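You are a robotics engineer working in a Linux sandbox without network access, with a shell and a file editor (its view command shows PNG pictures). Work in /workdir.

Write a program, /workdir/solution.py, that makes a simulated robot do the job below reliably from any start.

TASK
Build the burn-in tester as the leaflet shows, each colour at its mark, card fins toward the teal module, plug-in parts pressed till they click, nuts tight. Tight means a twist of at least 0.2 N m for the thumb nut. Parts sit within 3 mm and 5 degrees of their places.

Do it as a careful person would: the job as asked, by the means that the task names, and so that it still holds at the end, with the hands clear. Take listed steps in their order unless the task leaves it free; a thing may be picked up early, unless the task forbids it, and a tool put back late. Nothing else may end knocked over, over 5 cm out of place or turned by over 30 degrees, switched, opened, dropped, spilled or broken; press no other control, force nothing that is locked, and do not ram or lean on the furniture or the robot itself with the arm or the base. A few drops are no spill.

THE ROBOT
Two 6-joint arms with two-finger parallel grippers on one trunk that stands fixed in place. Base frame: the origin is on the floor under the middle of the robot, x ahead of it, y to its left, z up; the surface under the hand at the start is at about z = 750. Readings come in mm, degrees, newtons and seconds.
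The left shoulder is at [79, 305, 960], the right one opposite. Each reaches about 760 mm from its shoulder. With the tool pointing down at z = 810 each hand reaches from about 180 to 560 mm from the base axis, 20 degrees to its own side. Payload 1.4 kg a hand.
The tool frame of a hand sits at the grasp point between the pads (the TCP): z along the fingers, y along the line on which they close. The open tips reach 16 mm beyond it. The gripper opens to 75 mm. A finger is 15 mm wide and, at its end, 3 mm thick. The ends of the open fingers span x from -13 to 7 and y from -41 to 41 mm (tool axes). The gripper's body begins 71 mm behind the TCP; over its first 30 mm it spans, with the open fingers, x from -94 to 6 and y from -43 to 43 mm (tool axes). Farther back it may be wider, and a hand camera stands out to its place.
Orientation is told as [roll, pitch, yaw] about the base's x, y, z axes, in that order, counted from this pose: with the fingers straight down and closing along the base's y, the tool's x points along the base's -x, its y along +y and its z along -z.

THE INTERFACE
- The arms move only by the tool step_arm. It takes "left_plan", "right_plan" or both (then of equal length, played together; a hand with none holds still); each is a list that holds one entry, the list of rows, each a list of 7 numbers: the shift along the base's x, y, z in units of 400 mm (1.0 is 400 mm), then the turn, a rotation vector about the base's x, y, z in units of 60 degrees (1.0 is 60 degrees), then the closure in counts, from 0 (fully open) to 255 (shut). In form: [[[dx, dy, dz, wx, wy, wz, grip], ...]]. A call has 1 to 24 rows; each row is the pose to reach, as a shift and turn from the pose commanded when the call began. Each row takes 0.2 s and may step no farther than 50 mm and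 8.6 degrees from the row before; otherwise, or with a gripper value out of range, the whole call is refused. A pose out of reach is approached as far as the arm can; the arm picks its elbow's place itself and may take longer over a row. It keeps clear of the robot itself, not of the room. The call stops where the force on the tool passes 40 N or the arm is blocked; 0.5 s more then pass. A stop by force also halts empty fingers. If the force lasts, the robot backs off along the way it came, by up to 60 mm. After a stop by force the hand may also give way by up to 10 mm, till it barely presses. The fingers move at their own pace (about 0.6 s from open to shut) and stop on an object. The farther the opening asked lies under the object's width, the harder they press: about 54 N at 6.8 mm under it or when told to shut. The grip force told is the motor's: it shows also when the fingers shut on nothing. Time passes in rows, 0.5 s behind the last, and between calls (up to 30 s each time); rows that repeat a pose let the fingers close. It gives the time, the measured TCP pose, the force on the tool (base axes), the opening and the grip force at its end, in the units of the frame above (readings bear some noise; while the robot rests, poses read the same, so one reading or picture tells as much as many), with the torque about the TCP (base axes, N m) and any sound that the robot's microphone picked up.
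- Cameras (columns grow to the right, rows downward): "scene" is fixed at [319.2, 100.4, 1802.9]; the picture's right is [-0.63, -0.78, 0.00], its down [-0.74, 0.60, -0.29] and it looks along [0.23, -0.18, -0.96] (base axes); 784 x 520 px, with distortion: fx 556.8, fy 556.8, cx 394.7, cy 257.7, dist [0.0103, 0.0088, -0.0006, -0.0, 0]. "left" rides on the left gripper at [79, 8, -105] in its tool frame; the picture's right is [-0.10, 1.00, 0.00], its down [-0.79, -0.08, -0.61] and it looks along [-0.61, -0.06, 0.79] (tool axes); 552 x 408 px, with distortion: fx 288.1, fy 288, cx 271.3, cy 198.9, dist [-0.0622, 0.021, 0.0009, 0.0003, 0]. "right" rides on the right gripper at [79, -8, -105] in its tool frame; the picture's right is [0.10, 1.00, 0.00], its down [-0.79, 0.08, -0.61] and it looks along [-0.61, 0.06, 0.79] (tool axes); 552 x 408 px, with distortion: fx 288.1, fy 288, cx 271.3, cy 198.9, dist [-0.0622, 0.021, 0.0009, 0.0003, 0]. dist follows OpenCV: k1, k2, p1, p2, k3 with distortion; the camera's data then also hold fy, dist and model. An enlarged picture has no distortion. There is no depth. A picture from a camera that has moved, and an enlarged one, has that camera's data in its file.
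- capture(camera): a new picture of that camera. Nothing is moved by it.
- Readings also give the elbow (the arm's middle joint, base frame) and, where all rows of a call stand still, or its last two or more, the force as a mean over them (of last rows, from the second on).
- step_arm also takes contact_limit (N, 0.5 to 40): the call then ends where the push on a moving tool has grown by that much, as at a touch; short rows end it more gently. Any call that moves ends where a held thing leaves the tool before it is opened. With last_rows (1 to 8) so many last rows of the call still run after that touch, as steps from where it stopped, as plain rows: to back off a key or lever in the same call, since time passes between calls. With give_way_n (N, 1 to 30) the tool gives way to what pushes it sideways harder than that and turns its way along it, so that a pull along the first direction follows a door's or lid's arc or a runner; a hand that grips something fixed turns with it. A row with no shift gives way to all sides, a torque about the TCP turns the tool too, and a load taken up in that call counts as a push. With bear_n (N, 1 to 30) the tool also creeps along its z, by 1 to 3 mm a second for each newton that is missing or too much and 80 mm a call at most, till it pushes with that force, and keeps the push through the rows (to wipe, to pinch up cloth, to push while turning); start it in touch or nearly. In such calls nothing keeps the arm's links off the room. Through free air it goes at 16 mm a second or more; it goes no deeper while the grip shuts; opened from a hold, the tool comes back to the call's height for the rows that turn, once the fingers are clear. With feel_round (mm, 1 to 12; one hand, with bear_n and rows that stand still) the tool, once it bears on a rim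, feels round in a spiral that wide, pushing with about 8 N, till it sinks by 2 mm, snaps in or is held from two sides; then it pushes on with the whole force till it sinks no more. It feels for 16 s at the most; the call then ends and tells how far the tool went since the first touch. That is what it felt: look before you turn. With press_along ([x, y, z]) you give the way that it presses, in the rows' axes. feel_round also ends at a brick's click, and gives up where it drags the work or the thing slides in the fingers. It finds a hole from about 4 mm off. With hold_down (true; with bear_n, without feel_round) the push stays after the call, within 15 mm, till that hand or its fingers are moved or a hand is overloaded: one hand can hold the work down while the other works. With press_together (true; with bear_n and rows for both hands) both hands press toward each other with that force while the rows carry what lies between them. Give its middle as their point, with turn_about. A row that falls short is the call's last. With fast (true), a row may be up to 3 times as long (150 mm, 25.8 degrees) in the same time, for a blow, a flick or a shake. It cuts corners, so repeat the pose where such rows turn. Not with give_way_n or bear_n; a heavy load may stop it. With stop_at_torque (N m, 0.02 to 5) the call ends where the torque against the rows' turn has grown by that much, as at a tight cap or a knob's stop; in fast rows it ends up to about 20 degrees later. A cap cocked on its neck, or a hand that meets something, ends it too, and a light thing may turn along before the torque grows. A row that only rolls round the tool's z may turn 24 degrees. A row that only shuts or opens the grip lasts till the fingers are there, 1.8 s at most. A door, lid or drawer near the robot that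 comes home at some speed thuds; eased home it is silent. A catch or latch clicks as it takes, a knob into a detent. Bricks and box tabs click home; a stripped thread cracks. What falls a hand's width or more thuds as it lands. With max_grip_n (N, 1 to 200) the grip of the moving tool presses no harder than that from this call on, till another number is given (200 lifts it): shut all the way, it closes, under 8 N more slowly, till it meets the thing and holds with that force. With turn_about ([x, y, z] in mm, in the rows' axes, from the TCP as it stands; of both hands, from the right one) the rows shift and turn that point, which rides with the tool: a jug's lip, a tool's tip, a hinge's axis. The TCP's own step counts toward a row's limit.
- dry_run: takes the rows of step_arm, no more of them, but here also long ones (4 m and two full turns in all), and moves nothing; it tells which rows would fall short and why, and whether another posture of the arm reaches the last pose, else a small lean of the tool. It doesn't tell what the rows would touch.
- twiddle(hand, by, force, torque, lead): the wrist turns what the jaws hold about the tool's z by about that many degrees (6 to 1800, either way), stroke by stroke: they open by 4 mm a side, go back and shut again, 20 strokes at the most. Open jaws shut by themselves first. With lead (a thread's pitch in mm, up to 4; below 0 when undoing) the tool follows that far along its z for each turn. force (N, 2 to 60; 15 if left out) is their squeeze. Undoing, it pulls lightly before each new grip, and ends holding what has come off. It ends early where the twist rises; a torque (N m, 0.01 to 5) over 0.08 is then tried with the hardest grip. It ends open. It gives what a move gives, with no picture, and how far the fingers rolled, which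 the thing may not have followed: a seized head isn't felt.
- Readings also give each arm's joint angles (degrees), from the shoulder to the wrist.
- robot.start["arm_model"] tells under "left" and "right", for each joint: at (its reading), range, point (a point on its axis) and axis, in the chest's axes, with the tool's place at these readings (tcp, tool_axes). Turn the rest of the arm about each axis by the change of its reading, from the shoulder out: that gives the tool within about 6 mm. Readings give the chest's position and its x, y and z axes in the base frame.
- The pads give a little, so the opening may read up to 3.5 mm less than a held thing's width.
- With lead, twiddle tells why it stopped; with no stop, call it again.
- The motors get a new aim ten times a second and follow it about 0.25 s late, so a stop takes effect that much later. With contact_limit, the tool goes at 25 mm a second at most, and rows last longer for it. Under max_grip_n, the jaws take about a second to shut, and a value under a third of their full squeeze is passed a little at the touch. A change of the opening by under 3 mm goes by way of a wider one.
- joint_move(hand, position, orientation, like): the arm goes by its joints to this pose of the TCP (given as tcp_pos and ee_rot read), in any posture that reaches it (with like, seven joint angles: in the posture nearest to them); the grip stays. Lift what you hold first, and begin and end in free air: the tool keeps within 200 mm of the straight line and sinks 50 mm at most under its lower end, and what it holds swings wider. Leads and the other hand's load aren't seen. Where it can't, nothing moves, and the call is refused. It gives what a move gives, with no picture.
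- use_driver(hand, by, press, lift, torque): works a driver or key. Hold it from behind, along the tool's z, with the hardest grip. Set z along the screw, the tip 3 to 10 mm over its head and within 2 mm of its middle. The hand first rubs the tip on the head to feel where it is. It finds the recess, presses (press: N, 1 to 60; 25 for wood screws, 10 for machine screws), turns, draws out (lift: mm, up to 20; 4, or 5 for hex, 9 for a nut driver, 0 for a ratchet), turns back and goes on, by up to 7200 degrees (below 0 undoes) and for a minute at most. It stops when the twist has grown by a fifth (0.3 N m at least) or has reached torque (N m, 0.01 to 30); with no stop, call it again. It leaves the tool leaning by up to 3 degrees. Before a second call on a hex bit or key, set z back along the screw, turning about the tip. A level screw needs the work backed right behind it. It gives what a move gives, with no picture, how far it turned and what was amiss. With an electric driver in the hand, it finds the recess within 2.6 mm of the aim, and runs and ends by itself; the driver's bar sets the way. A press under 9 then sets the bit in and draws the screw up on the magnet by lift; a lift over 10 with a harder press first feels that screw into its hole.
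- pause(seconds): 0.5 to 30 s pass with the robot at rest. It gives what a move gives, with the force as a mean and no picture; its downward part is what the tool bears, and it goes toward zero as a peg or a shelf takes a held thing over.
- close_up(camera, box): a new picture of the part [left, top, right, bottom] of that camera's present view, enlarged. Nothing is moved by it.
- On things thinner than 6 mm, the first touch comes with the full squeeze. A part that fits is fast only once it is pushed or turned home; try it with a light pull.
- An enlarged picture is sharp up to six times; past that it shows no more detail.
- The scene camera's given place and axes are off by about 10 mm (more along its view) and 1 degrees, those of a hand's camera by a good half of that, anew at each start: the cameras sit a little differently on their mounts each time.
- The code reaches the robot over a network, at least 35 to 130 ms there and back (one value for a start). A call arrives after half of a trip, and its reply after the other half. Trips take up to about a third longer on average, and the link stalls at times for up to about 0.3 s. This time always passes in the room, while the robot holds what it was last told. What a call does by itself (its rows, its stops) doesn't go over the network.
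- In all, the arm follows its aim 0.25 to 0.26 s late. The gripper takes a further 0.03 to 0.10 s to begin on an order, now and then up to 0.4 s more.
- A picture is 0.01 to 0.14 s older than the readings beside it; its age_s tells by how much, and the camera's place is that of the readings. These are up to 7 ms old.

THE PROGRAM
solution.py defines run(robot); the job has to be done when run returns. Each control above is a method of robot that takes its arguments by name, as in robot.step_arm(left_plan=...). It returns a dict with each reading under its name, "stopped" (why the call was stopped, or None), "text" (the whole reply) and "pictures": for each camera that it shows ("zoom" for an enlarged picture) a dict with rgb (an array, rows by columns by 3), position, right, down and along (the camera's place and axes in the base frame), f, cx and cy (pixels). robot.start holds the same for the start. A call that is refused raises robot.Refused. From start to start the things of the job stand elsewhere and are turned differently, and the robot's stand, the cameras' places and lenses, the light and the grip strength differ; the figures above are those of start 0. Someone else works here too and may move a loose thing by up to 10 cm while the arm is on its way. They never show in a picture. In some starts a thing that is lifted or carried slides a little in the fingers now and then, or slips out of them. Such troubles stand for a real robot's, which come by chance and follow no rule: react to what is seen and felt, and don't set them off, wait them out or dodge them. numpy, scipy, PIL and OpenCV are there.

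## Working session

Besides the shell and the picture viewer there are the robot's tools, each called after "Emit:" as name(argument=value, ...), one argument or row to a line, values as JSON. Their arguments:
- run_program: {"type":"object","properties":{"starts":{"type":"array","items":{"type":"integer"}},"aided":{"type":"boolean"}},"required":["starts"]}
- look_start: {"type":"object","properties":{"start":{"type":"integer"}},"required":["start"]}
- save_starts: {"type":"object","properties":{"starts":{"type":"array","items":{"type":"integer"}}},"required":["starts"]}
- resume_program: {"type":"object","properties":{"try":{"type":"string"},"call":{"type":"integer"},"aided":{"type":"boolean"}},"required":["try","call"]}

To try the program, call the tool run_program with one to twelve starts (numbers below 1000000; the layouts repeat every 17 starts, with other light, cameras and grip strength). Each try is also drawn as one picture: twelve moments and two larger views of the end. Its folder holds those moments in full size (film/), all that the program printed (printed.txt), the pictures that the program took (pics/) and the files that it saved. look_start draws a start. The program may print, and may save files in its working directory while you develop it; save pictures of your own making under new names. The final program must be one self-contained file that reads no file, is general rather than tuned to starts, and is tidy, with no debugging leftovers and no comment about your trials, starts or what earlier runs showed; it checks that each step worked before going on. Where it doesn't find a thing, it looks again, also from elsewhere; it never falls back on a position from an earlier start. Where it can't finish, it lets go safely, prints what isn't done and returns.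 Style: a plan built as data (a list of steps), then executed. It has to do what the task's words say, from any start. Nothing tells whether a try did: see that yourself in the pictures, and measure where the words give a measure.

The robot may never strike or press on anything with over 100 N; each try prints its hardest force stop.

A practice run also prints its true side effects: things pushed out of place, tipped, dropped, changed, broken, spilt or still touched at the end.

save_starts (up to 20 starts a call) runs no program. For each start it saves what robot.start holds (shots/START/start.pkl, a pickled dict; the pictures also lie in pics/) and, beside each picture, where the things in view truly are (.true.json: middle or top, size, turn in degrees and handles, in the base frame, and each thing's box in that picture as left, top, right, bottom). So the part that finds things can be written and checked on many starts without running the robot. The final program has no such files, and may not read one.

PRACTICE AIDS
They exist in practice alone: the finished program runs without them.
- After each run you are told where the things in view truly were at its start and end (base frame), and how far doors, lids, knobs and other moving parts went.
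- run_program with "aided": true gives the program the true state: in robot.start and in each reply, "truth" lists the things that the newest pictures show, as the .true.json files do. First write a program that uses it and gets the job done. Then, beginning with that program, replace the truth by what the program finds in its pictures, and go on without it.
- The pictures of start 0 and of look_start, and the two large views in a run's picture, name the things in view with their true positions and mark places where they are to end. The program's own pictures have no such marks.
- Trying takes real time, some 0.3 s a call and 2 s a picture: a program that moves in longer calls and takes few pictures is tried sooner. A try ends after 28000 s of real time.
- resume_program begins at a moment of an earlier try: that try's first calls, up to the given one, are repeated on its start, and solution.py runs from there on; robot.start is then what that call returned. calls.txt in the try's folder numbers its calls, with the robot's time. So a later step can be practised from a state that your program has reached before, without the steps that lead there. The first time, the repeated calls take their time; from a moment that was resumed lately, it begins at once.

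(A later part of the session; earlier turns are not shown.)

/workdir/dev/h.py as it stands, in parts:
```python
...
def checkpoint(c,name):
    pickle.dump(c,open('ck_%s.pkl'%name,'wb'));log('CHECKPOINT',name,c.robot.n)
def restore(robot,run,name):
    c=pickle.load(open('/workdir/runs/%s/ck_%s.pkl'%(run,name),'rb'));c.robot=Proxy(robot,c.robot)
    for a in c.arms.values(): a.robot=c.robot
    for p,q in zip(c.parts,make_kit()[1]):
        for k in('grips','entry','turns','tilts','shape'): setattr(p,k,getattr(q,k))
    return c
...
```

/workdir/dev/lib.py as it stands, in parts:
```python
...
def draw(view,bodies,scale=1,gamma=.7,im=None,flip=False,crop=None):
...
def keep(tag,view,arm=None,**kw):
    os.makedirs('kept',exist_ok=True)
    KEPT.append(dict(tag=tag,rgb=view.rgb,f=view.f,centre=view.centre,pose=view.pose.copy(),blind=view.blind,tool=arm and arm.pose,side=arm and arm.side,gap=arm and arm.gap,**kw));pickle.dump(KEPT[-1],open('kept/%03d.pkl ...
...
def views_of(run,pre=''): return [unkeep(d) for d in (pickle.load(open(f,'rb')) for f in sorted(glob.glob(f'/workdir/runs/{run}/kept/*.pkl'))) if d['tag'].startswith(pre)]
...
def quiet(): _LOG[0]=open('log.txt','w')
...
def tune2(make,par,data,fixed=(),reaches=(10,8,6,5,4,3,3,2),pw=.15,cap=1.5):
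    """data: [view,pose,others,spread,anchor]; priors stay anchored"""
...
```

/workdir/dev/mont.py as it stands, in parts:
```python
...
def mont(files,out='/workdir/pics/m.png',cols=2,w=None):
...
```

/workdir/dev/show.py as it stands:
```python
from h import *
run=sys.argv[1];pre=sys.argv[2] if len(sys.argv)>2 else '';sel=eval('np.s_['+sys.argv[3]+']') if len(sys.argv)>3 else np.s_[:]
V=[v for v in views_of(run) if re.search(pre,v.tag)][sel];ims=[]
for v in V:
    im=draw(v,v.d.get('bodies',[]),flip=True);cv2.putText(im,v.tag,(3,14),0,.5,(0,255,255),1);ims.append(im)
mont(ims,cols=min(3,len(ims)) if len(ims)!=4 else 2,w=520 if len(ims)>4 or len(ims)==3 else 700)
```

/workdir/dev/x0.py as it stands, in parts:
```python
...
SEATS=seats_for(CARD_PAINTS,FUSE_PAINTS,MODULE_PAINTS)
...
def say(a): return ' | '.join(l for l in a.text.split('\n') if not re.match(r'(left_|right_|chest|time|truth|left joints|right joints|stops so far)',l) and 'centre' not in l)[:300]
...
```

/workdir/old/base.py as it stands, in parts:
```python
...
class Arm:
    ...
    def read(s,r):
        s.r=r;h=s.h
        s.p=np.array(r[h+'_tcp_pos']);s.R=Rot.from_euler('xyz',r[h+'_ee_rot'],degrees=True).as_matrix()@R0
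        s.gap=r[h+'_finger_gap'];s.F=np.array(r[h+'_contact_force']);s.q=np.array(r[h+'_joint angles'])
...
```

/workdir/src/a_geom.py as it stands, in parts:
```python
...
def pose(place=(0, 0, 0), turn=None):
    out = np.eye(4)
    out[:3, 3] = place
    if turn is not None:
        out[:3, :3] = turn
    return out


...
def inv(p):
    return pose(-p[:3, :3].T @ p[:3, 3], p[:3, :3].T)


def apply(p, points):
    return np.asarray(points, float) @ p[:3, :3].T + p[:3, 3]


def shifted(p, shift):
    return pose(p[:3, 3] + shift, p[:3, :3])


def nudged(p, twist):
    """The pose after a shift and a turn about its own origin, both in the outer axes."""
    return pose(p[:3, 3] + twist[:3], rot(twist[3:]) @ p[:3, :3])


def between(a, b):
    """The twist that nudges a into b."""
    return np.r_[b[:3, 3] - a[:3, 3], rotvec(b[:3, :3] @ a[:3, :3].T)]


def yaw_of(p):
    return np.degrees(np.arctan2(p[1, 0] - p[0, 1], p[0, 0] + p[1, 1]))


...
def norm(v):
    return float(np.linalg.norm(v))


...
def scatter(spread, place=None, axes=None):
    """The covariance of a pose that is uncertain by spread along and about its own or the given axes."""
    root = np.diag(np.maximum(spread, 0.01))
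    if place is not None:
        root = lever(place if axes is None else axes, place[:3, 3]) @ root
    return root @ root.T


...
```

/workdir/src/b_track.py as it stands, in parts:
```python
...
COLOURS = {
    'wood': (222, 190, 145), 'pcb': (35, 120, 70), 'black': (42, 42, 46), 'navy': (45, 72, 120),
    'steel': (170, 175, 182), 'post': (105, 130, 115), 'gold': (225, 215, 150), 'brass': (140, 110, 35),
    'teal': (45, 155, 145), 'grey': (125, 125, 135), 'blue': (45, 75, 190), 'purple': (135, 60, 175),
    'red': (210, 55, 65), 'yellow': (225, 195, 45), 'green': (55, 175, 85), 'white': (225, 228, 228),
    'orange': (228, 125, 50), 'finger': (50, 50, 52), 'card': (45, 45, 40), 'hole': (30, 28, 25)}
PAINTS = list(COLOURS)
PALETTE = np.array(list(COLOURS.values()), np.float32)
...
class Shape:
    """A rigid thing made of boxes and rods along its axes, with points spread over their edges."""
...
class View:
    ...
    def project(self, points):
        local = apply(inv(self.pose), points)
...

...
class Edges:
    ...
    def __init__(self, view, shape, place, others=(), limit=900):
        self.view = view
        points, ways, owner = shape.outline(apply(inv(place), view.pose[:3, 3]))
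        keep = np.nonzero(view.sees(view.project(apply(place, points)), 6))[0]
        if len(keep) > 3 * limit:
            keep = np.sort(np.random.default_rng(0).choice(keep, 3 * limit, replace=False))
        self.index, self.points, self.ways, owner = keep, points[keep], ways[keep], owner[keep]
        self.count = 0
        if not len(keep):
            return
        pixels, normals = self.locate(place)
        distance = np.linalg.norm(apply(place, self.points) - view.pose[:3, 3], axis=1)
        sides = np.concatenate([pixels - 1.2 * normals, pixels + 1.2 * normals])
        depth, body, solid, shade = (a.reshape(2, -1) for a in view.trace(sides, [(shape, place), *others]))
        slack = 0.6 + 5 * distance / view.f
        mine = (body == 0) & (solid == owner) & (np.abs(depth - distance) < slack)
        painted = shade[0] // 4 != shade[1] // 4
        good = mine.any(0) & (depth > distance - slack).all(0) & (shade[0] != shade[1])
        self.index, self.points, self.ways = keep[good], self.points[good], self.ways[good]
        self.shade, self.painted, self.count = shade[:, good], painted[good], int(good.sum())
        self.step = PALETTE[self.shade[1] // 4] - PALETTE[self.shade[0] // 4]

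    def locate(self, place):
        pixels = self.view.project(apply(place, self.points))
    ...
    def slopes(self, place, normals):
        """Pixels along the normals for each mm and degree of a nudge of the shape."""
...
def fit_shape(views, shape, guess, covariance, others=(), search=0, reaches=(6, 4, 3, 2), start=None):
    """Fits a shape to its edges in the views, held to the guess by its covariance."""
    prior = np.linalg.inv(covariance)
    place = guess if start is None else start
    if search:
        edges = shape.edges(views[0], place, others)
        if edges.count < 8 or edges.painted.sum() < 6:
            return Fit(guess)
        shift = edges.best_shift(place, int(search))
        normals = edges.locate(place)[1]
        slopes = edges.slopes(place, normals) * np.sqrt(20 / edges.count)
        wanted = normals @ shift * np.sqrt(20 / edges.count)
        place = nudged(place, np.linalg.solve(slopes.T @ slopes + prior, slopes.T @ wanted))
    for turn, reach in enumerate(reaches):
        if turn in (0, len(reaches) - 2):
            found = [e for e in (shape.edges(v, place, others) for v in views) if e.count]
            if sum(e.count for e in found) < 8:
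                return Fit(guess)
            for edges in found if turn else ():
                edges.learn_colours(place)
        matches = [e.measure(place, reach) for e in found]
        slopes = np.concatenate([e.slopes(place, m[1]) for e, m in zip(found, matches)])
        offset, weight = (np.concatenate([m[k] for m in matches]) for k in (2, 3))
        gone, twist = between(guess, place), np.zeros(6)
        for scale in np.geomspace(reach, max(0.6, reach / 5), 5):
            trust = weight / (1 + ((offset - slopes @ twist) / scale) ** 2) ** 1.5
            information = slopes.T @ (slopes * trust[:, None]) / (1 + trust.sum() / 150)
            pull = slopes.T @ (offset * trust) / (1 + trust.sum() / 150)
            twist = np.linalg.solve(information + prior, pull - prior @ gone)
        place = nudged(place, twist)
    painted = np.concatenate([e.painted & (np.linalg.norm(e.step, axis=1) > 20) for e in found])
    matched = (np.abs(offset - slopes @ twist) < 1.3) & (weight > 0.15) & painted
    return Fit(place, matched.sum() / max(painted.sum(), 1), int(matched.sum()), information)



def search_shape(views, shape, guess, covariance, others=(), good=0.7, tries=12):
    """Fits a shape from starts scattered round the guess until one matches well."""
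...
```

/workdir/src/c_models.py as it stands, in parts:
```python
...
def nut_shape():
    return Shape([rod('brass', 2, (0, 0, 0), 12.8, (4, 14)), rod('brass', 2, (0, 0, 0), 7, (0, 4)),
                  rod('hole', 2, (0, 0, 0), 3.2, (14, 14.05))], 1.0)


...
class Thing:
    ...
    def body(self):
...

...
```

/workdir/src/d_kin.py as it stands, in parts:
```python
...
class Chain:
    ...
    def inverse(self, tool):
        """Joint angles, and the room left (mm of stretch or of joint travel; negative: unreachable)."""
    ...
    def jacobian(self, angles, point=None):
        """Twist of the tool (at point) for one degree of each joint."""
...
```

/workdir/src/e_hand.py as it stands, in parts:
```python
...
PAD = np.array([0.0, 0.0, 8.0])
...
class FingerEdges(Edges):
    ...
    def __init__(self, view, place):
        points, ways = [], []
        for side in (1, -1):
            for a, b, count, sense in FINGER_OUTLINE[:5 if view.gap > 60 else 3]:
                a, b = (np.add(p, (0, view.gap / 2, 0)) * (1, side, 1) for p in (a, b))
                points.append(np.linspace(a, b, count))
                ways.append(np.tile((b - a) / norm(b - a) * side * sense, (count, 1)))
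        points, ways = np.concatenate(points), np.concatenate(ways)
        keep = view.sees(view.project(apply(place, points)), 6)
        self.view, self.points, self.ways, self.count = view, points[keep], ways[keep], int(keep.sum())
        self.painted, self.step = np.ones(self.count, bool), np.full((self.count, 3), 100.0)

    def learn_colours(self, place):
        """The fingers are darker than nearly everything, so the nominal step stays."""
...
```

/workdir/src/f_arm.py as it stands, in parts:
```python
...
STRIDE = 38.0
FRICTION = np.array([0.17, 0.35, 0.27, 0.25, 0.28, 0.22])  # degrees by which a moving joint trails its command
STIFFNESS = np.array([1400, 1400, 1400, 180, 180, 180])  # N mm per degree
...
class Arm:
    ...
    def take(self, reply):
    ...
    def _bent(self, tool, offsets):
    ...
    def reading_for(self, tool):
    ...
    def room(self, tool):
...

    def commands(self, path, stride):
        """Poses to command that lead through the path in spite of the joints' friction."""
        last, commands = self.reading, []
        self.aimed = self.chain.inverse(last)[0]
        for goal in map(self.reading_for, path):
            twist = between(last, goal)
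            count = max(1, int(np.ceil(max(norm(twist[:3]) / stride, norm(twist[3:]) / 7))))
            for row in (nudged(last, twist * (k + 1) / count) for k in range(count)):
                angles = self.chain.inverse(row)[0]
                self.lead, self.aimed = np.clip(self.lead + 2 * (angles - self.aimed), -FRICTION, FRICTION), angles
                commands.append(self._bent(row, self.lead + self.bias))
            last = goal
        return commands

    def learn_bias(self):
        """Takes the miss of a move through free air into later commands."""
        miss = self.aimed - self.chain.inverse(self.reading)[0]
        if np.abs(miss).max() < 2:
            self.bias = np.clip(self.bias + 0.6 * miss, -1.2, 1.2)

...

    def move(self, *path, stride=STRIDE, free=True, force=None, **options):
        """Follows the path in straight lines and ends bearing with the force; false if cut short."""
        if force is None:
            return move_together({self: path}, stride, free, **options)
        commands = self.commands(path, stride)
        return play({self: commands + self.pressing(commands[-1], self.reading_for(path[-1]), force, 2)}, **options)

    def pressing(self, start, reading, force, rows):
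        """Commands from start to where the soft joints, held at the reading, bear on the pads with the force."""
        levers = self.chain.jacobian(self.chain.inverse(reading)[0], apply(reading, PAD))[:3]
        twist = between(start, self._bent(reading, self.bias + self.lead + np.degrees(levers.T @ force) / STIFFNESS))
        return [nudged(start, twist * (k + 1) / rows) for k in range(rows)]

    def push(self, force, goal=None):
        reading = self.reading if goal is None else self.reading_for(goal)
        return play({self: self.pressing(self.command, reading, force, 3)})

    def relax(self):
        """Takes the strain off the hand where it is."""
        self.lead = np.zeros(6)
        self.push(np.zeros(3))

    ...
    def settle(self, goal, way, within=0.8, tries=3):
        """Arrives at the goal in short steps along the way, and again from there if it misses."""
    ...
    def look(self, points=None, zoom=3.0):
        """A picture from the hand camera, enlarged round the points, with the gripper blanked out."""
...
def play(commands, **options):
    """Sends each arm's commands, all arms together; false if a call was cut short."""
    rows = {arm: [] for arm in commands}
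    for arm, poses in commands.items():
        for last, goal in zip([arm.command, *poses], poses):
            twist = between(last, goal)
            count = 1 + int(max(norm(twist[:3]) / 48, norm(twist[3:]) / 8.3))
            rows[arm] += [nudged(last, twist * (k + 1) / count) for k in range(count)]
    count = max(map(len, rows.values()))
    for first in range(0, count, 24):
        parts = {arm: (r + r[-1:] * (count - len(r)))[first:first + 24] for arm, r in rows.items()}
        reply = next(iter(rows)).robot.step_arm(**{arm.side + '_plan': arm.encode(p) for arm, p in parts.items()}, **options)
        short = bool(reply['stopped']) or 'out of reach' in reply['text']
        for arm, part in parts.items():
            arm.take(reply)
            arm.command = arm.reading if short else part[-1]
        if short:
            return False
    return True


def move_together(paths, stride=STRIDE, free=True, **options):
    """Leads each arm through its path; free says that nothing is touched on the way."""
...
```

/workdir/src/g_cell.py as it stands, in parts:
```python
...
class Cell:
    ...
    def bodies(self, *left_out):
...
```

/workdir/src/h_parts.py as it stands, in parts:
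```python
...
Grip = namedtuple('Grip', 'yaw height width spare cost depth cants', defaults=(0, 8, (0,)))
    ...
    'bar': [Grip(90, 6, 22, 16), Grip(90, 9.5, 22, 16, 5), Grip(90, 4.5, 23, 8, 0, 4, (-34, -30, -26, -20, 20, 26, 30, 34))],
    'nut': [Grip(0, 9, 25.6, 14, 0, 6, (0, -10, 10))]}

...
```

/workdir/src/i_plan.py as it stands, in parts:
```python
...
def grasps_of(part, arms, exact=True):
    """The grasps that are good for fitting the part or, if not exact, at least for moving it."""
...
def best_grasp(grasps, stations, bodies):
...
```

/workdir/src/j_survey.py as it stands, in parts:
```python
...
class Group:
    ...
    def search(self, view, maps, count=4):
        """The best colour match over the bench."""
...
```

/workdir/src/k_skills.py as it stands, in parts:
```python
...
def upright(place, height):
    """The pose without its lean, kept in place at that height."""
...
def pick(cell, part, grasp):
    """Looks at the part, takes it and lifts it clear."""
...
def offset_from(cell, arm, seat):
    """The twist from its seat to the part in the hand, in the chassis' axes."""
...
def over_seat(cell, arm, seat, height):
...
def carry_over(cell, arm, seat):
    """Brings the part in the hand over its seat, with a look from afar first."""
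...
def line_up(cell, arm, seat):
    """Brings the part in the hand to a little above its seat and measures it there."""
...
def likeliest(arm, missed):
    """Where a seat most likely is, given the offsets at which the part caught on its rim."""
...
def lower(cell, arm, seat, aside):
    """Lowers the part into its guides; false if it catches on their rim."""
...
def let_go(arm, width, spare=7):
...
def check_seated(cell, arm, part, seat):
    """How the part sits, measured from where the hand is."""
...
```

```bash
cd /workdir
cat > solution.py <<'E'
import sys;sys.path.insert(0,'/workdir/dev')
from x0 import *
def tw(c,a,seat,**k):
    r=c.robot.twiddle(hand=a.side,**k);a.take(r);a.command=a.reading;a.opening=a.gap
    log('twiddle',k,between(c.chassis.pose@seat,a.pose)[:3],a.gap,say(a))
def run(robot):
    quiet();c=restore(robot,'016_start0','bar');A=list(c.arms.values());a=c.arms['right'];seat=SEATS[16][2];bar=a.held;missed=[];e=bar.entry
    for k in range(10):
        if k and k%4==0: line_up(c,a,seat)
        w=likeliest(a,missed);a.settle(shifted(over_seat(c,a,seat,e+3),w),-Z*6,.7,3)
        aside=(a.pose@a.in_hand-c.chassis.pose@seat)[:3,3]*(1,1,0);log(' settled',w,offset_from(c,a,seat))
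        if lower(c,a,seat,aside): break
        keep('caught',a.look(),a);missed.append(aside);a.move(shifted(over_seat(c,a,seat,e+8),aside),stride=6,free=False)
    else: return
    a.push(-Z*4);log('pushed',offset_from(c,a,seat),a.force,say(a));a.relax();let_go(a,22,12);bar.seat=seat;check_seated(c,a,bar,seat);checkpoint(c,'on')
    nut=[p for p in c.parts if p.kind=='nut'][0];seat=SEATS[18][2]
    cost,g=best_grasp(grasps_of(nut,A),[Station(nut.pose),Station(c.chassis.pose@seat,35,7)],c.bodies(nut));log('== nut',g.arm.side,g.tilt,cost)
    pick(c,nut,g);carry_over(c,a,seat);line_up(c,a,seat);e=nut.entry
    a.settle(over_seat(c,a,seat,e+3),-Z*6,.5,4);log(' settled',offset_from(c,a,seat),a.chain.inverse(a.reading)[0]);checkpoint(c,'nut')
    a.move(over_seat(c,a,seat,e-2),stride=3,free=False,force=-2*Z);log('on',offset_from(c,a,seat),a.force,say(a));keep('on',a.look(apply(a.pose,CUBE*25),4),a)
    for k in range(3):
        tw(c,a,seat,by=360,lead=1.25,torque=.35);keep('tw',a.look(apply(a.pose,CUBE*25),4),a)
E
```

```text
(no output)
```

Emit:
resume_program(
  try="016_start0",
  call=517,
  aided=false,
)

```text
start 0: the program ran to its end; ended at 929 s after 36 calls; force stops 0; side effects: none; picture: runs/019_start0/film.png
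truly, at the start (base frame, mm): retaining bar middle [696.0, -336.0, 766.0], turned -83.0 degrees; fan cartridge middle [590.0, 283.0, 784.0], turned -56.0 degrees; fan cartridge middle [643.0, 203.0, 784.0], turned -56.0 degrees; plug-in relay middle [554.0, -280.0, 767.0], turned -127.0 degrees; plug-in relay middle [562.0, -387.0, 767.0], turned -125.0 degrees; power module middle [614.0, -304.0, 763.0], turned -98.0 degrees; network module middle [619.0, -240.0, 763.0], turned -76.0 degrees; red computer card middle [474.0, 170.0, 786.0], turned -90.0 degrees; yellow computer card middle [473.0, 106.0, 786.0], turned -90.0 degrees; green computer card middle [474.0, 234.0, 786.0], turned -90.0 degrees; white computer card middle [473.0, 138.0, 786.0], turned -90.0 degrees; orange computer card middle [474.0, 202.0, 786.0], turned -90.0 degrees; purple blade fuse middle [479.0, -288.0, 764.0], turned -109.0 degrees; orange blade fuse middle [491.0, -254.0, 764.0], turned -109.0 degrees; orange blade fuse middle [467.0, -322.0, 764.0], turned -109.0 degrees; purple blade fuse middle [444.0, -391.0, 764.0], turned -109.0 degrees
truly, at the end (base frame, mm): retaining bar middle [427.0, -46.0, 834.0], turned -92.0 degrees; fan cartridge middle [485.0, -83.0, 793.0], turned -91.0 degrees; fan cartridge middle [487.0, -11.0, 793.0], turned -91.0 degrees; plug-in relay middle [475.0, 59.0, 780.0], turned -91.0 degrees; plug-in relay middle [471.0, -153.0, 780.0], turned -91.0 degrees; power module middle [372.0, 61.0, 776.0], turned -91.0 degrees; network module middle [368.0, -151.0, 776.0], turned -91.0 degrees; red computer card middle [428.0, 6.0, 798.0], turned -91.0 degrees; yellow computer card middle [428.0, -20.0, 797.0], turned -91.0 degrees; green computer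 card middle [427.0, -46.0, 797.0], turned -91.0 degrees; white computer card middle [427.0, -72.0, 797.0], turned -91.0 degrees; orange computer card middle [426.0, -98.0, 797.0], turned -91.0 degrees; purple blade fuse middle [358.0, 5.0, 777.0], turned -92.0 degrees; orange blade fuse middle [358.0, -19.0, 775.0], turned -91.0 degrees; orange blade fuse middle [357.0, -45.0, 774.0], turned -91.0 degrees; purple blade fuse middle [357.0, -71.0, 773.0], turned -91.0 degrees
```

```bash
cd /workdir; cut -c1-400 runs/019_start0/log.txt; grep twiddle runs/019_start0/trace.txt | cut -c1-200; cd dev; python show.py 019_start0 .
```

```text
   3  settled [0.0 0.0 0.0] [0.4 -0.3 23.1 -0.1 -0.1 -0.1]
   6  in [0.4 -0.5 6.0 0.2 0.5 0.2] [-1.1 -1.2 -0.5]
   8  down [1.1 1.1 0.8 0.0 0.1 0.0] [0.9 -0.6 0.6] 9
  11 pushed [0.7 0.7 0.1 0.2 -0.0 -0.0] [-0.1 0.1 4.7] 
  16  opened [0.0 -0.1 -0.1 -0.1 0.0 0.0]
  19 right chassis 0.81 245 [0.2 -0.0 -0.4 0.2 -0.0 -0.1] 1.30
  20  SEATED retaining bar 0.99 [1.0 -0.1 -0.3 0.8 0.5 -0.3]
  20 CHECKPOINT on 526
  20 == nut right 0 6.00
  25 inspect thumb nut right 0.47 46 [-1.8 -3.8 0.4 0.1 0.1 0.2]
  28 inspect thumb nut right 0.61 61 [-1.7 -4.7 1.3 -0.1 0.1 4.0]
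  30  near [-1.7 0.2 0.5 -0.1 0.1 -0.2]
  31  at [-1.4 -1.1 -0.5 -0.0 -0.0 0.2]
  35  gripped [-0.2 0.1 0.3 -0.1 -0.1 0.0] 23.40
  47  in hand 0.82 55 [-2.6 0.2 2.2 -0.0 0.2 0.0]
  48 right chassis 0.86 246 [-1.8 0.2 0.5 0.0 0.3 0.2] 2.76
  51  low [0.2 -0.4 20.6 -0.3 -0.4 0.0]
  53  in hand 0.81 56 [-1.3 0.2 1.4 -0.0 0.5 -0.0]
  53 right chassis 0.90 222 [0.2 -0.1 0.5 -0.0 0.1 0.1] 1.64
  58  settled [0.1 0.5 13.5 0.2 -0.1 -0.0] [23.4 37.8 77.8 61.4 89.0 27.2]
  58 CHECKPOINT nut 545
  61 on [-1.2 -0.7 6.9 -0.4 0.2 0.1] [2.5 1.0 2.4] 
 113 twiddle {'by': 360, 'lead': 1.25, 'torque': 0.35} [-0.1 2.6 24.7] 5.30 fingers rolled: 60.0 | strokes: 1 | stopped: the grip shut on nothing
 212 twiddle {'by': 360, 'lead': 1.25, 'torque': 0.35} [2.9 1.4 3.2] 75.00 fingers rolled: 3.0 | strokes: 3
 298 twiddle {'by': 360, 'lead': 1.25, 'torque': 0.35} [3.2 -1.9 -15.9] 75.00 fingers rolled: 3.0 | strokes: 3
548 twiddle {'hand': 'right', 'by': 360, 'lead': 1.25, 'torque': 0.35} -> t782.0 [426.8, -118.2, 865.9] [2.6, 1.4, -93.6] F[-0.9, -0.9, 0.5] T[0.0, -0.06, 0.01] g5.3/14.2 fingers rolled: 60.0 | stroke
550 twiddle {'hand': 'right', 'by': 360, 'lead': 1.25, 'torque': 0.35} -> t852.3 [429.8, -119.4, 844.4] [1.5, 1.7, -97.3] F[-1.2, 0.8, -0.8] T[0.01, -0.02, 0.05] g75.0/0.1 fingers rolled: 3.0 | stroke
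552 twiddle {'hand': 'right', 'by': 360, 'lead': 1.25, 'torque': 0.35} -> t929.3 [430.1, -122.7, 825.1] [0.7, 2.0, -97.7] F[0.3, 0.9, 0.2] T[0.03, 0.01, -0.03] g75.0/0.0 fingers rolled: 3.0 | strokes:
```

View /workdir/pics/m.png

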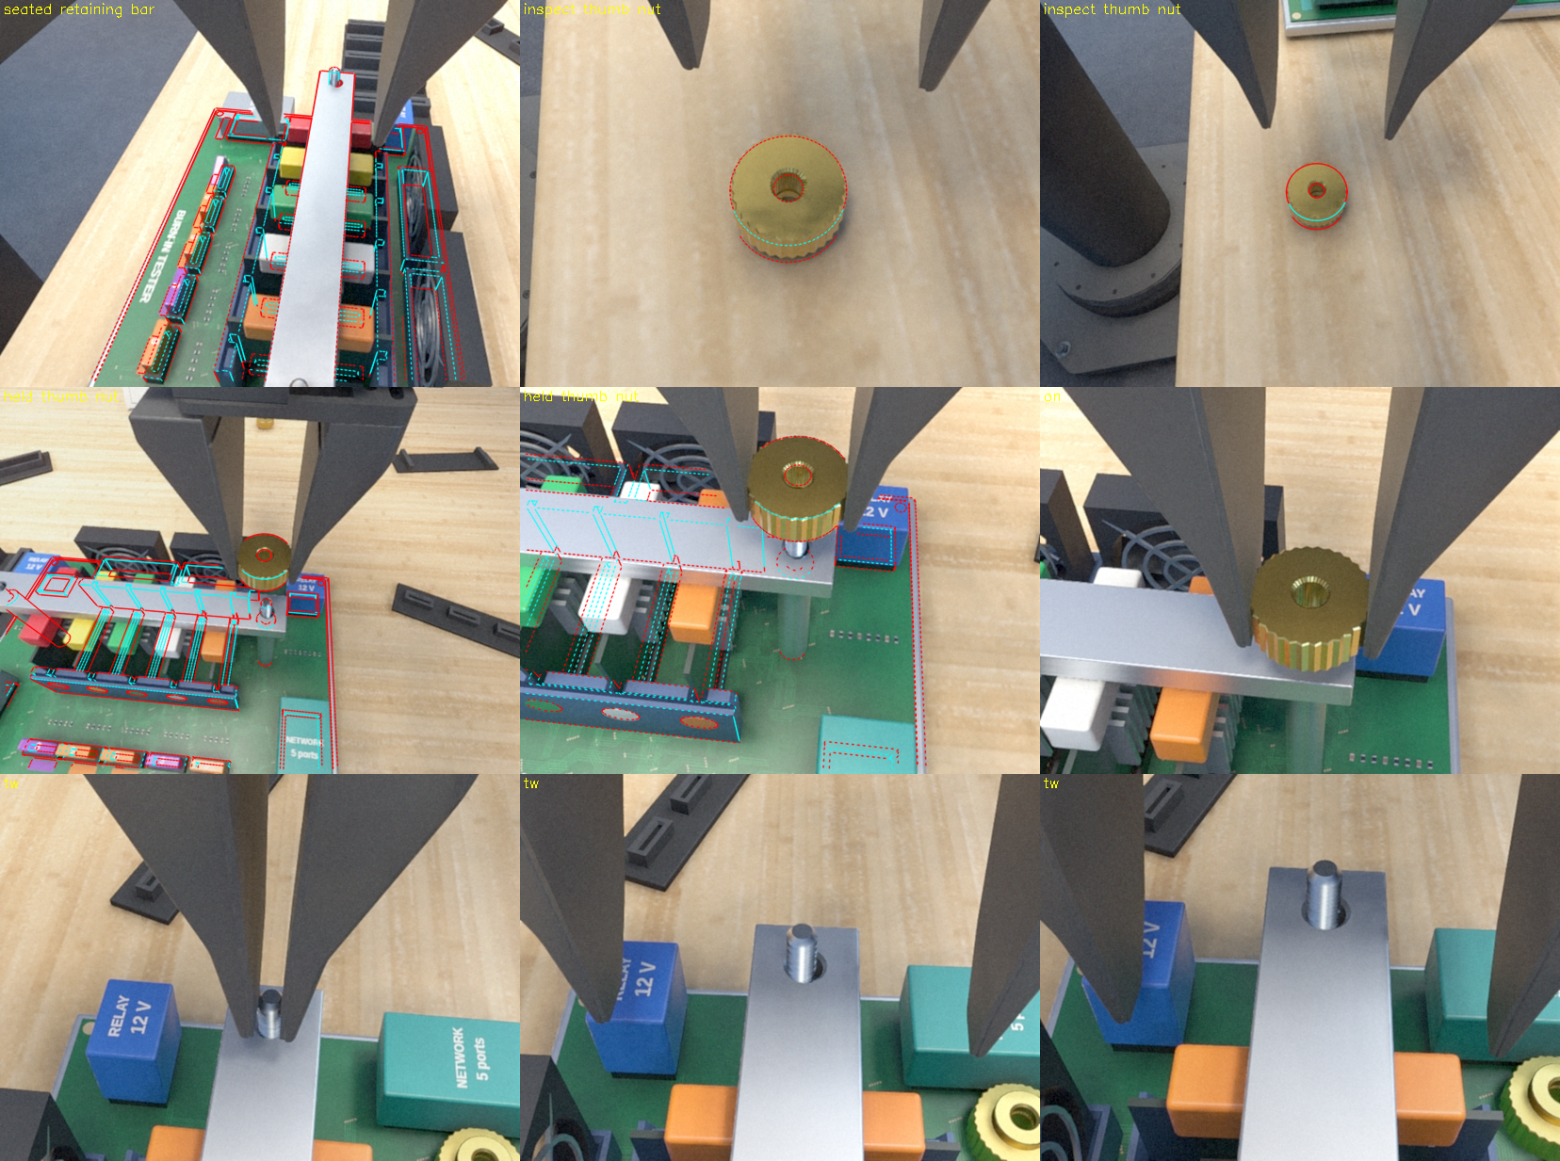

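```bash
cd /workdir/dev; cat > fitnut.py <<'E'
from h import *
def make(p): return Shape([rod('brass',2,(0,0,0),p['r'],(p['z0'],p['z1'])),rod('brass',2,(0,0,0),p['rc'],(0,p['z0'])),rod('hole',2,(0,0,0),p['rh'],(p['z1'],p['z1']+.05))],1.0031)
data=[]
V=views_of('016_start0')[2:4]+views_of('019_start0')[1:5]
g0=None
for v in V:
    p=v.d['bodies'][0][1].copy()
    if 'inspect' in v.tag:
        p=upright(p,0);c=v.pose[:3,3];m=apply(p,(0,0,9));m=c+(m-c)*(TABLE+9-c[2])/(m[2]-c[2]);p[:3,3]=m-Z*9;sp=np.array([9,9,.8,.3,.3,.1])
    elif 'held' in v.tag:
        if g0 is None: g0=inv(v.d['tool'])@v.d['guess']
        p=v.d['tool']@g0;sp=np.array([1.5,1.5,1.5,1,1,.1])
    else: sp=np.array([1.5,1.5,1.5,2,2,.1])
    data.append([v,p,[],sp,p.copy()])
par=tune2(make,dict(r=12.2,z0=4,z1=14,rc=7,rh=3.2),data,reaches=(6,5,4,3,3,2,2))
for d in data: print(d[0].tag,between(d[4],d[1]))
ims=[]
for d in data:
    c=d[0].project(apply(d[1],(0,0,7)));r=int(20*d[0].f/norm(d[1][:3,3]-d[0].pose[:3,3]));x,y=np.clip(c.astype(int),r,None);ims.append(cv2.resize(draw(d[0],[(make(par),d[1])],scale=4,crop=(x-r,y-r,x+r,y+r),flip=True),(420,420)))
mont(ims,cols=3)
E
python fitnut.py
```

```text
rms [0.5  0.51 0.72 0.53 0.53 0.67]
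{'r': 12.65, 'z0': 2.69, 'z1': 14.87, 'rc': 6.97, 'rh': 3.62}
inspect thumb nut [-7.5   0.06  0.91 -0.11 -0.28  0.  ]
lifted [-0.84 -0.24 -0.06 -1.11  1.67  0.  ]
inspect thumb nut [-0.05  0.37 -0.48  0.08 -0.05  0.  ]
inspect thumb nut [-0.08 -0.03  0.48 -0.03 -0.01  0.  ]
held thumb nut [ 0.55  0.12 -0.51  0.1   0.02  0.  ]
held thumb nut [ 1.    0.07 -0.95 -0.04  0.14 -0.  ]
```

View /workdir/pics/m.png

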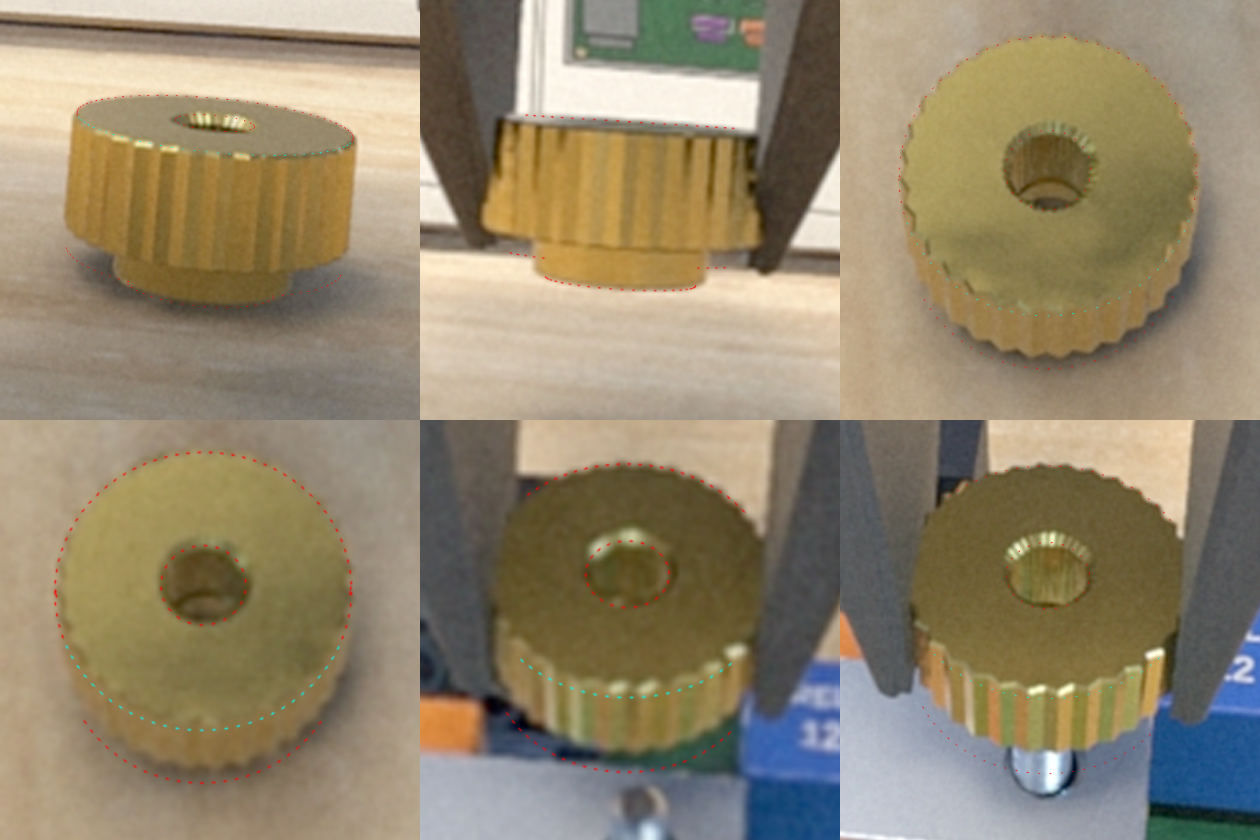

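```bash
cd /workdir; python - <<'E'
s=open('src/b_track.py').read()
s=s.replace("'brass': (140, 110, 35)","'brass': (195, 168, 65)")
s=s.replace('''        self.step = PALETTE[self.shade[1] // 4] - PALETTE[self.shade[0] // 4]
''','''        self.step = PALETTE[self.shade[1] // 4] - PALETTE[self.shade[0] // 4]
        self.swelling = (((body[0] == 0) * 1.0 - (body[1] == 0)) * view.f / distance)[good]
''')
s=s.replace('''    prior = np.linalg.inv(covariance)
    place = guess if start is None else start
''','''    prior = np.linalg.inv(covariance)
    place = guess if start is None else start
    swollen = np.diag([0] * 6 + [SWELLING ** -2.0])
    swollen[:6, :6] = prior
''')
s=s.replace('''        slopes = np.concatenate([e.slopes(place, m[1]) for e, m in zip(found, matches)])''','''        slopes = np.concatenate([np.c_[e.slopes(place, m[1]), e.swelling] for e, m in zip(found, matches)])''')
s=s.replace("gone, twist = between(guess, place), np.zeros(6)","gone, twist = np.r_[between(guess, place), 0], np.zeros(7)")
s=s.replace('''            twist = np.linalg.solve(information + prior, pull - prior @ gone)
        place = nudged(place, twist)
''','''            twist = np.linalg.solve(information + swollen, pull - swollen @ gone)
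        place = nudged(place, twist[:6])
    information = information[:6, :6] - np.outer(information[6, :6], information[6, :6]) / (information + swollen)[6, 6]
''')
s=s.replace('''PAINTS = list(COLOURS)''','''SWELLING = 0.2  # by how much a thing's outline may differ from its model all round
PAINTS = list(COLOURS)''')
s=s.replace("information)\n\n\n\ndef search_shape","information)\n\n\ndef search_shape")
open('src/b_track.py','w').write(s)
s=open('src/e_hand.py').read()
s=s.replace("np.full((self.count, 3), 100.0)\n","np.full((self.count, 3), 100.0)\n        self.swelling = np.zeros(self.count)\n")
open('src/e_hand.py','w').write(s)
s=open('src/c_models.py').read()
s=s.replace("(0, 0, 0), 12.8, (4, 14)","(0, 0, 0), 12.55, (4, 14)").replace("(0, 0, 0), 3.2, (14, 14.05)","(0, 0, 0), 3.5, (14, 14.05)")
open('src/c_models.py','w').write(s)
s=open('src/h_parts.py').read()
s=s.replace("Grip(0, 9, 25.6, 14,","Grip(0, 9, 24.5, 14,")
open('src/h_parts.py','w').write(s)

s=open('src/f_arm.py').read()
a=s.index('    def commands(');b=s.index('    def learn_bias')
s=s[:a]+'''    def commands(self, path, stride, turn=7.0, bearing=(0, 0, 0)):
        """Poses to command that lead through the path in spite of the joints' friction, bearing with a force."""
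        last, commands = self.reading, []
        self.aimed = self.chain.inverse(last)[0]
        for goal in map(self.reading_for, path):
            twist = between(last, goal)
            count = max(1, int(np.ceil(max(norm(twist[:3]) / stride, norm(twist[3:]) / turn))))
            for row in (nudged(last, twist * (k + 1) / count) for k in range(count)):
                angles = self.chain.inverse(row)[0]
                self.lead, self.aimed = np.clip(self.lead + 2 * (angles - self.aimed), -FRICTION, FRICTION), angles
                commands.append(self.strained(row, bearing))
            last = goal
        return commands

    def strained(self, reading, force):
        """The command under which the soft joints, held at the reading, bear on the pads with the force."""
        levers = self.chain.jacobian(self.chain.inverse(reading)[0], apply(reading, PAD))[:3]
        return self._bent(reading, self.bias + self.lead + np.degrees(levers.T @ force) / STIFFNESS)

'''+s[b:]
a=s.index('    def move(self');b=s.index('    def relax')
s=s[:a]+'''    def move(self, *path, stride=STRIDE, free=True, force=None, **options):
        """Follows the path in straight lines and ends bearing with the force; false if cut short."""
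        if force is None:
            return move_together({self: path}, stride, free, **options)
        commands = self.commands(path, stride)
        return play({self: commands + steps(commands[-1], self.strained(self.reading_for(path[-1]), force), 2)}, **options)

    def push(self, force, goal=None):
        reading = self.reading if goal is None else self.reading_for(goal)
        return play({self: steps(self.command, self.strained(reading, force), 3)})

    def roll(self, path, opening, turn, bearing=(0, 0, 0), **options):
        """Opens or shuts the fingers, then follows a path that mainly turns, by so many degrees a row."""
        self.opening = opening
        return play({self: [self.command, *self.commands(path, STRIDE, turn + 2, bearing)]}, fast=turn > 7, **options)

'''+s[b:]
s=s.replace('''            count = 1 + int(max(norm(twist[:3]) / 48, norm(twist[3:]) / 8.3))
            rows[arm] += [nudged(last, twist * (k + 1) / count) for k in range(count)]
''','''            count = 1 + int(max(norm(twist[:3]) / 48, norm(twist[3:]) / 8.3) / (3 if options.get('fast') else 1))
            rows[arm] += steps(last, goal, count)
''')
s=s.replace('''            for row in (nudged(last, twist * (k + 1) / count) for k in range(count)):''','''            for row in steps(last, goal, count):''')
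open('src/f_arm.py','w').write(s)
s=open('src/a_geom.py').read()
s=s.replace('''def yaw_of(p):''','''def steps(a, b, count):
    """So many evenly spaced poses that lead from a to b."""
    twist = between(a, b)
    return [nudged(a, twist * (k + 1) / count) for k in range(count)]


def yaw_of(p):''')
open('src/a_geom.py','w').write(s)
E
cd dev; python - <<'E'
from h import *
for run in ('013_start0','015_start0','016_start0','019_start0'):
  for v in views_of(run):
    if not re.search('(held|inspect).*(nut|fan|modul|red card)',v.tag): continue
    S,p=v.d['bodies'][0];g=v.d['guess']
    if 'nut' in v.tag: S=nut_shape()
    cov=scatter((1.0,.3,1.0,.4,.4,.4),g,v.d['tool']@pose(PAD)) if 'held' in v.tag else scatter(RESTING)
    f=search_shape([v],S,g,cov,v.d['others']);print(run[:3],v.tag,'%.2f'%f.share,f.count,between(g,p)[:3],between(g,f.pose)[:3])
E
```

```text
013 inspect grey module 0.55 70 [-5.74 -2.91 -1.99] [-6.16 -2.87 -1.57]
013 held grey module 0.73 48 [-0.91  0.12  0.18] [-0.73  0.13 -0.  ]
013 held grey module 0.72 36 [0.23 0.19 0.1 ] [-0.01  0.18  0.22]
013 inspect teal module 0.76 102 [-4.92 -1.63 -2.22] [-5.05 -1.68 -2.09]
013 held teal module 0.67 45 [-1.93  0.95  1.84] [1.12 0.48 0.37]
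013 held teal module 0.49 33 [-1.77  0.56  2.11] [-1.09  0.47  1.3 ]
013 inspect fan 1.00 104 [-7.08  1.21  0.01] [-6.95  1.29 -0.14]
013 held fan 0.99 133 [2.39 0.29 0.03] [2.07 0.32 0.17]
013 held fan 0.69 84 [ 0.86  0.46 -0.12] [ 0.83  0.47 -0.14]
013 inspect fan 1.00 115 [ 0.11 -1.87  0.36] [ 0.16 -1.97  0.32]
013 held fan 0.89 50 [0.06 1.53 0.08] [-0.03  1.4  -0.02]
013 held fan 0.31 23 [ 1.1  -0.99  1.07] [ 0.25 -0.04  1.95]
013 held fan 0.61 45 [-0.39  0.54  0.54] [-0.51 -0.09  0.16]
013 held fan 0.39 30 [2.96 0.87 1.07] [ 2.89  0.68 -0.  ]
015 inspect fan 1.00 115 [ 1.02 -0.84  0.52] [ 1.21 -1.14  0.39]
015 held fan 0.87 41 [-0.06  0.62  0.57] [-0.23 -0.06  0.14]
015 held fan 0.55 41 [0.65 0.37 0.95] [ 0.39 -0.33  0.47]
015 held fan 0.47 35 [ 0.14  0.25 -0.41] [ 0.42 -0.2  -0.77]
015 inspect red card 0.98 111 [-4.56  3.71  1.9 ] [-0.16  2.82 -1.05]
015 held red card 0.73 67 [ 1.18  0.69 -0.62] [ 1.09  0.62 -0.62]
015 held red card 0.65 56 [-0.51 -0.32 -0.1 ] [ 0.4  -0.23 -0.81]
016 inspect thumb nut 0.66 71 [-3.51 -4.07  1.75] [-3.6  -4.04  1.77]
019 inspect thumb nut 0.52 50 [-1.78 -3.77  0.37] [-1.77 -3.39  0.46]
019 inspect thumb nut 0.67 66 [-1.74 -4.72  1.33] [-1.68 -3.98  1.13]
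019 held thumb nut 0.73 49 [ 3.36  0.2  -2.96] [ 1.63  0.04 -0.55]
019 held thumb nut 0.62 44 [ 0.89  0.22 -1.72] [-0.05  0.1  -0.49]
```

```bash
cd /workdir; cat > solution.py <<'E'
import sys;sys.path.insert(0,'/workdir/dev')
from x0 import *
def run(robot):
    quiet();c=restore(robot,'016_start0','bar');A=list(c.arms.values());a=c.arms['right'];seat=SEATS[16][2];bar=a.held;e=bar.entry
    a.settle(over_seat(c,a,seat,e+3),-Z*6,.7,3)
    if not lower(c,a,seat,(0,0,0)): return
    a.push(-Z*4);a.relax();let_go(a,22,12);bar.seat=seat;bar.pose=c.chassis.pose@seat
    nut=[p for p in c.parts if p.kind=='nut'][0];seat0=SEATS[18][2]
    cost,g=best_grasp(grasps_of(nut,A),[Station(nut.pose)],c.bodies(nut));log('== nut',g.arm.side,g.tilt,cost)
    pick(c,nut,g);e=nut.entry
    d=(c.chassis.pose@seat0)[:2,3]-a.chain.base;mid=np.degrees(np.arctan2(d[1],d[0]))-yaw_of(over_seat(c,a,seat0,0)@pose(turn=DOWN))
    S=lambda r: seat0@pose(turn=rot(Z*(mid+r)))
    log('room',[round(a.room(over_seat(c,a,S(r),5))) for r in range(-110,111,20)])
    seat=S(96);carry_over(c,a,seat);line_up(c,a,seat)
    a.settle(over_seat(c,a,seat,e+3),-Z*6,.5,4);log(' settled',offset_from(c,a,seat),a.chain.inverse(a.reading)[0]);checkpoint(c,'nut')
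    a.move(over_seat(c,a,seat,e-1),stride=3,free=False,force=-2*Z);log('on',offset_from(c,a,seat),a.force,say(a));keep('on',a.look(apply(a.pose,CUBE*25),4),a)
    R=np.linspace(96,-96,25)[1:];h=e-1
    a.roll([over_seat(c,a,S(r),h) for r in R],0,7,-3*Z);log('turned',offset_from(c,a,S(-96)),a.force,say(a));keep('turned',a.look(apply(a.pose,CUBE*25),4),a)
    a.relax();z0=offset_from(c,a,S(-96));a.push(Z*4);z1=offset_from(c,a,S(-96));log('pull',z0,z1,a.force,say(a));keep('pull',a.look(apply(a.pose,CUBE*25),4),a)
    checkpoint(c,'pull')
    if z1[2]-z0[2]>4: return
    a.relax();R=np.linspace(96,-96,11)
    for k in range(18):
        a.roll([over_seat(c,a,S(r),h) for r in R[::-1][1:]],35,20)
        h=max(0,h-.66);ok=a.roll([over_seat(c,a,S(r),h) for r in R[1:]],0,20,max_grip_n=10);log('stroke',k,offset_from(c,a,S(-96)),a.force,c.robot.last['right_torque'],a.gap,say(a))
        if k%4==3: keep('k%d'%k,a.look(apply(a.pose,CUBE*25),4),a)
        if not ok or a.gap<18: break
    checkpoint(c,'end')
E
```

```text
(no output)
```

Emit:
resume_program(
  try="016_start0",
  call=517,
  aided=false,
)

```text
start 0: the program ran to its end; ended at 855 s after 68 calls; force stops 0; side effects: br nut1 is still touched; picture: runs/020_start0/film.png
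truly, at the start (base frame, mm): retaining bar middle [696.0, -336.0, 766.0], turned -83.0 degrees; fan cartridge middle [590.0, 283.0, 784.0], turned -56.0 degrees; fan cartridge middle [643.0, 203.0, 784.0], turned -56.0 degrees; plug-in relay middle [554.0, -280.0, 767.0], turned -127.0 degrees; plug-in relay middle [562.0, -387.0, 767.0], turned -125.0 degrees; power module middle [614.0, -304.0, 763.0], turned -98.0 degrees; network module middle [619.0, -240.0, 763.0], turned -76.0 degrees; red computer card middle [474.0, 170.0, 786.0], turned -90.0 degrees; yellow computer card middle [473.0, 106.0, 786.0], turned -90.0 degrees; green computer card middle [474.0, 234.0, 786.0], turned -90.0 degrees; white computer card middle [473.0, 138.0, 786.0], turned -90.0 degrees; orange computer card middle [474.0, 202.0, 786.0], turned -90.0 degrees; purple blade fuse middle [479.0, -288.0, 764.0], turned -109.0 degrees; orange blade fuse middle [491.0, -254.0, 764.0], turned -109.0 degrees; orange blade fuse middle [467.0, -322.0, 764.0], turned -109.0 degrees; purple blade fuse middle [444.0, -391.0, 764.0], turned -109.0 degrees
truly, at the end (base frame, mm): retaining bar middle [426.0, -45.0, 834.0], turned -92.0 degrees; fan cartridge middle [485.0, -83.0, 793.0], turned -91.0 degrees; fan cartridge middle [486.0, -11.0, 793.0], turned -91.0 degrees; plug-in relay middle [475.0, 59.0, 780.0], turned -91.0 degrees; plug-in relay middle [470.0, -153.0, 780.0], turned -91.0 degrees; power module middle [371.0, 61.0, 776.0], turned -91.0 degrees; network module middle [367.0, -151.0, 776.0], turned -91.0 degrees; red computer card middle [428.0, 6.0, 798.0], turned -91.0 degrees; yellow computer card middle [427.0, -20.0, 797.0], turned -91.0 degrees; green computer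 card middle [427.0, -46.0, 797.0], turned -91.0 degrees; white computer card middle [426.0, -72.0, 797.0], turned -91.0 degrees; orange computer card middle [426.0, -98.0, 797.0], turned -91.0 degrees; purple blade fuse middle [358.0, 5.0, 777.0], turned -92.0 degrees; orange blade fuse middle [357.0, -19.0, 775.0], turned -91.0 degrees; orange blade fuse middle [357.0, -44.0, 774.0], turned -91.0 degrees; purple blade fuse middle [356.0, -71.0, 773.0], turned -91.0 degrees
```

```bash
cd /workdir; cut -c1-200 runs/020_start0/log.txt; cd dev; python show.py 020_start0 . 2:
```

```text
   9  in [0.4 -0.0 7.4 -0.3 0.1 0.2] [3.9 3.8 -0.4]
  12  down [0.9 1.2 1.1 0.1 -0.2 -0.2] [3.8 1.0 2.4] 9
  21  opened [0.5 0.2 0.3 -0.1 -0.3 0.0]
  23 == nut right 0 6.00
  27 inspect thumb nut right 0.62 60 [-0.8 -4.7 0.3 0.2 -0.0 -1.1]
  30  near [0.2 -0.6 -0.3 -0.0 -0.0 -0.1]
  31  at [-0.3 0.5 -0.1 -0.1 -0.0 0.1]
  33  gripped [-1.1 0.6 -0.3 -0.3 0.2 0.2] 23.20
  35 room [48, 111, 98, 86, 77, 73, 73, 78, 87, 99, 113, 56]
  44  in hand 0.60 39 [-1.8 0.2 -0.4 -0.0 0.3 0.0]
  44 right chassis 0.83 394 [-0.9 -0.5 -1.3 -0.1 0.2 0.2] 3.35
  49  low [1.2 0.1 22.9 0.2 -0.5 -0.0]
  51  in hand 0.55 35 [-1.8 0.1 -0.7 -0.1 0.1 0.0]
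  53 right chassis 0.69 210 [-0.2 0.2 0.0 0.1 0.2 0.1] 1.33
  68  settled [-0.0 -0.2 14.6 0.0 0.1 -0.0] [32.0 30.1 91.3 56.1 88.9 -87.6]
  68 CHECKPOINT nut 547
  71 on [-0.4 0.4 10.0 0.1 -0.1 -0.0] [-1.3 -0.1 1.4] 
  94 turned [0.2 -0.5 5.5 -0.4 0.2 0.1] [4.0 1.6 0.4] 
 105 pull [-0.2 0.2 5.4 -0.3 0.3 0.2] [-0.5 1.0 6.5 -0.1 0.4 0.3] [-1.6 -1.2 -7.4] 
 107 CHECKPOINT pull 555
 123 stroke 0 [1.0 -1.6 11.0 -0.3 -0.1 -0.1] [-0.2 -0.4 -0.1] [-0.02, -0.18, 0.11] 23.80 
 133 stroke 1 [1.0 -0.9 9.7 -0.1 -0.0 0.2] [8.5 3.0 0.6] [0.03, 0.02, 0.09] 24.70 
 144 stroke 2 [1.0 -0.6 10.0 0.2 -0.0 0.1] [8.0 3.5 0.0] [-0.1, -0.07, 0.12] 25.30 
 159 stroke 3 [0.3 0.3 9.4 0.2 0.1 -0.0] [7.9 3.1 -0.2] [0.03, 0.05, 0.08] 25.10 
 177 stroke 4 [0.8 -0.1 9.0 0.1 -0.1 0.1] [6.4 3.0 0.1] [-0.03, 0.08, 0.08] 23.80 
 187 stroke 5 [0.5 -0.3 8.4 -0.2 -0.2 0.1] [8.1 2.1 0.8] [0.0, 0.13, 0.11] 23.80 
 199 stroke 6 [1.6 -2.8 6.5 -0.3 -0.3 -0.3] [7.5 2.4 0.0] [-0.07, 0.12, 0.11] 23.60 
 210 stroke 7 [1.2 -1.4 7.7 -0.0 -0.4 -0.0] [2.8 1.5 2.2] [-0.01, -0.09, 0.08] 23.80 
 224 stroke 8 [0.5 -0.4 7.4 -0.1 -0.1 0.1] [8.1 2.0 -0.5] [-0.08, 0.11, 0.15] 23.80 
 236 stroke 9 [1.0 -2.1 5.3 -0.4 -0.3 -0.1] [-6.0 -1.7 0.5] [0.0, -0.11, 0.16] 23.60 
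 246 stroke 10 [1.5 -2.0 5.7 -0.1 -0.4 0.3] [6.2 2.7 -0.4] [-0.1, 0.09, 0.19] 23.80 
 258 stroke 11 [0.9 -1.6 3.6 -0.3 0.0 -0.0] [1.8 1.4 0.7] [-0.04, -0.04, 0.02] 24.90 
 267 stroke 12 [18.6 6.5 5.1 -2.0 -4.8 95.1] [6.2 2.6 -0.2] [0.1, -0.04, 0.05] 12.00 stopped in row 8 (right hand): the held thing left the tool; the commanded pose is now the measured one
 267 CHECKPOINT end 585
```

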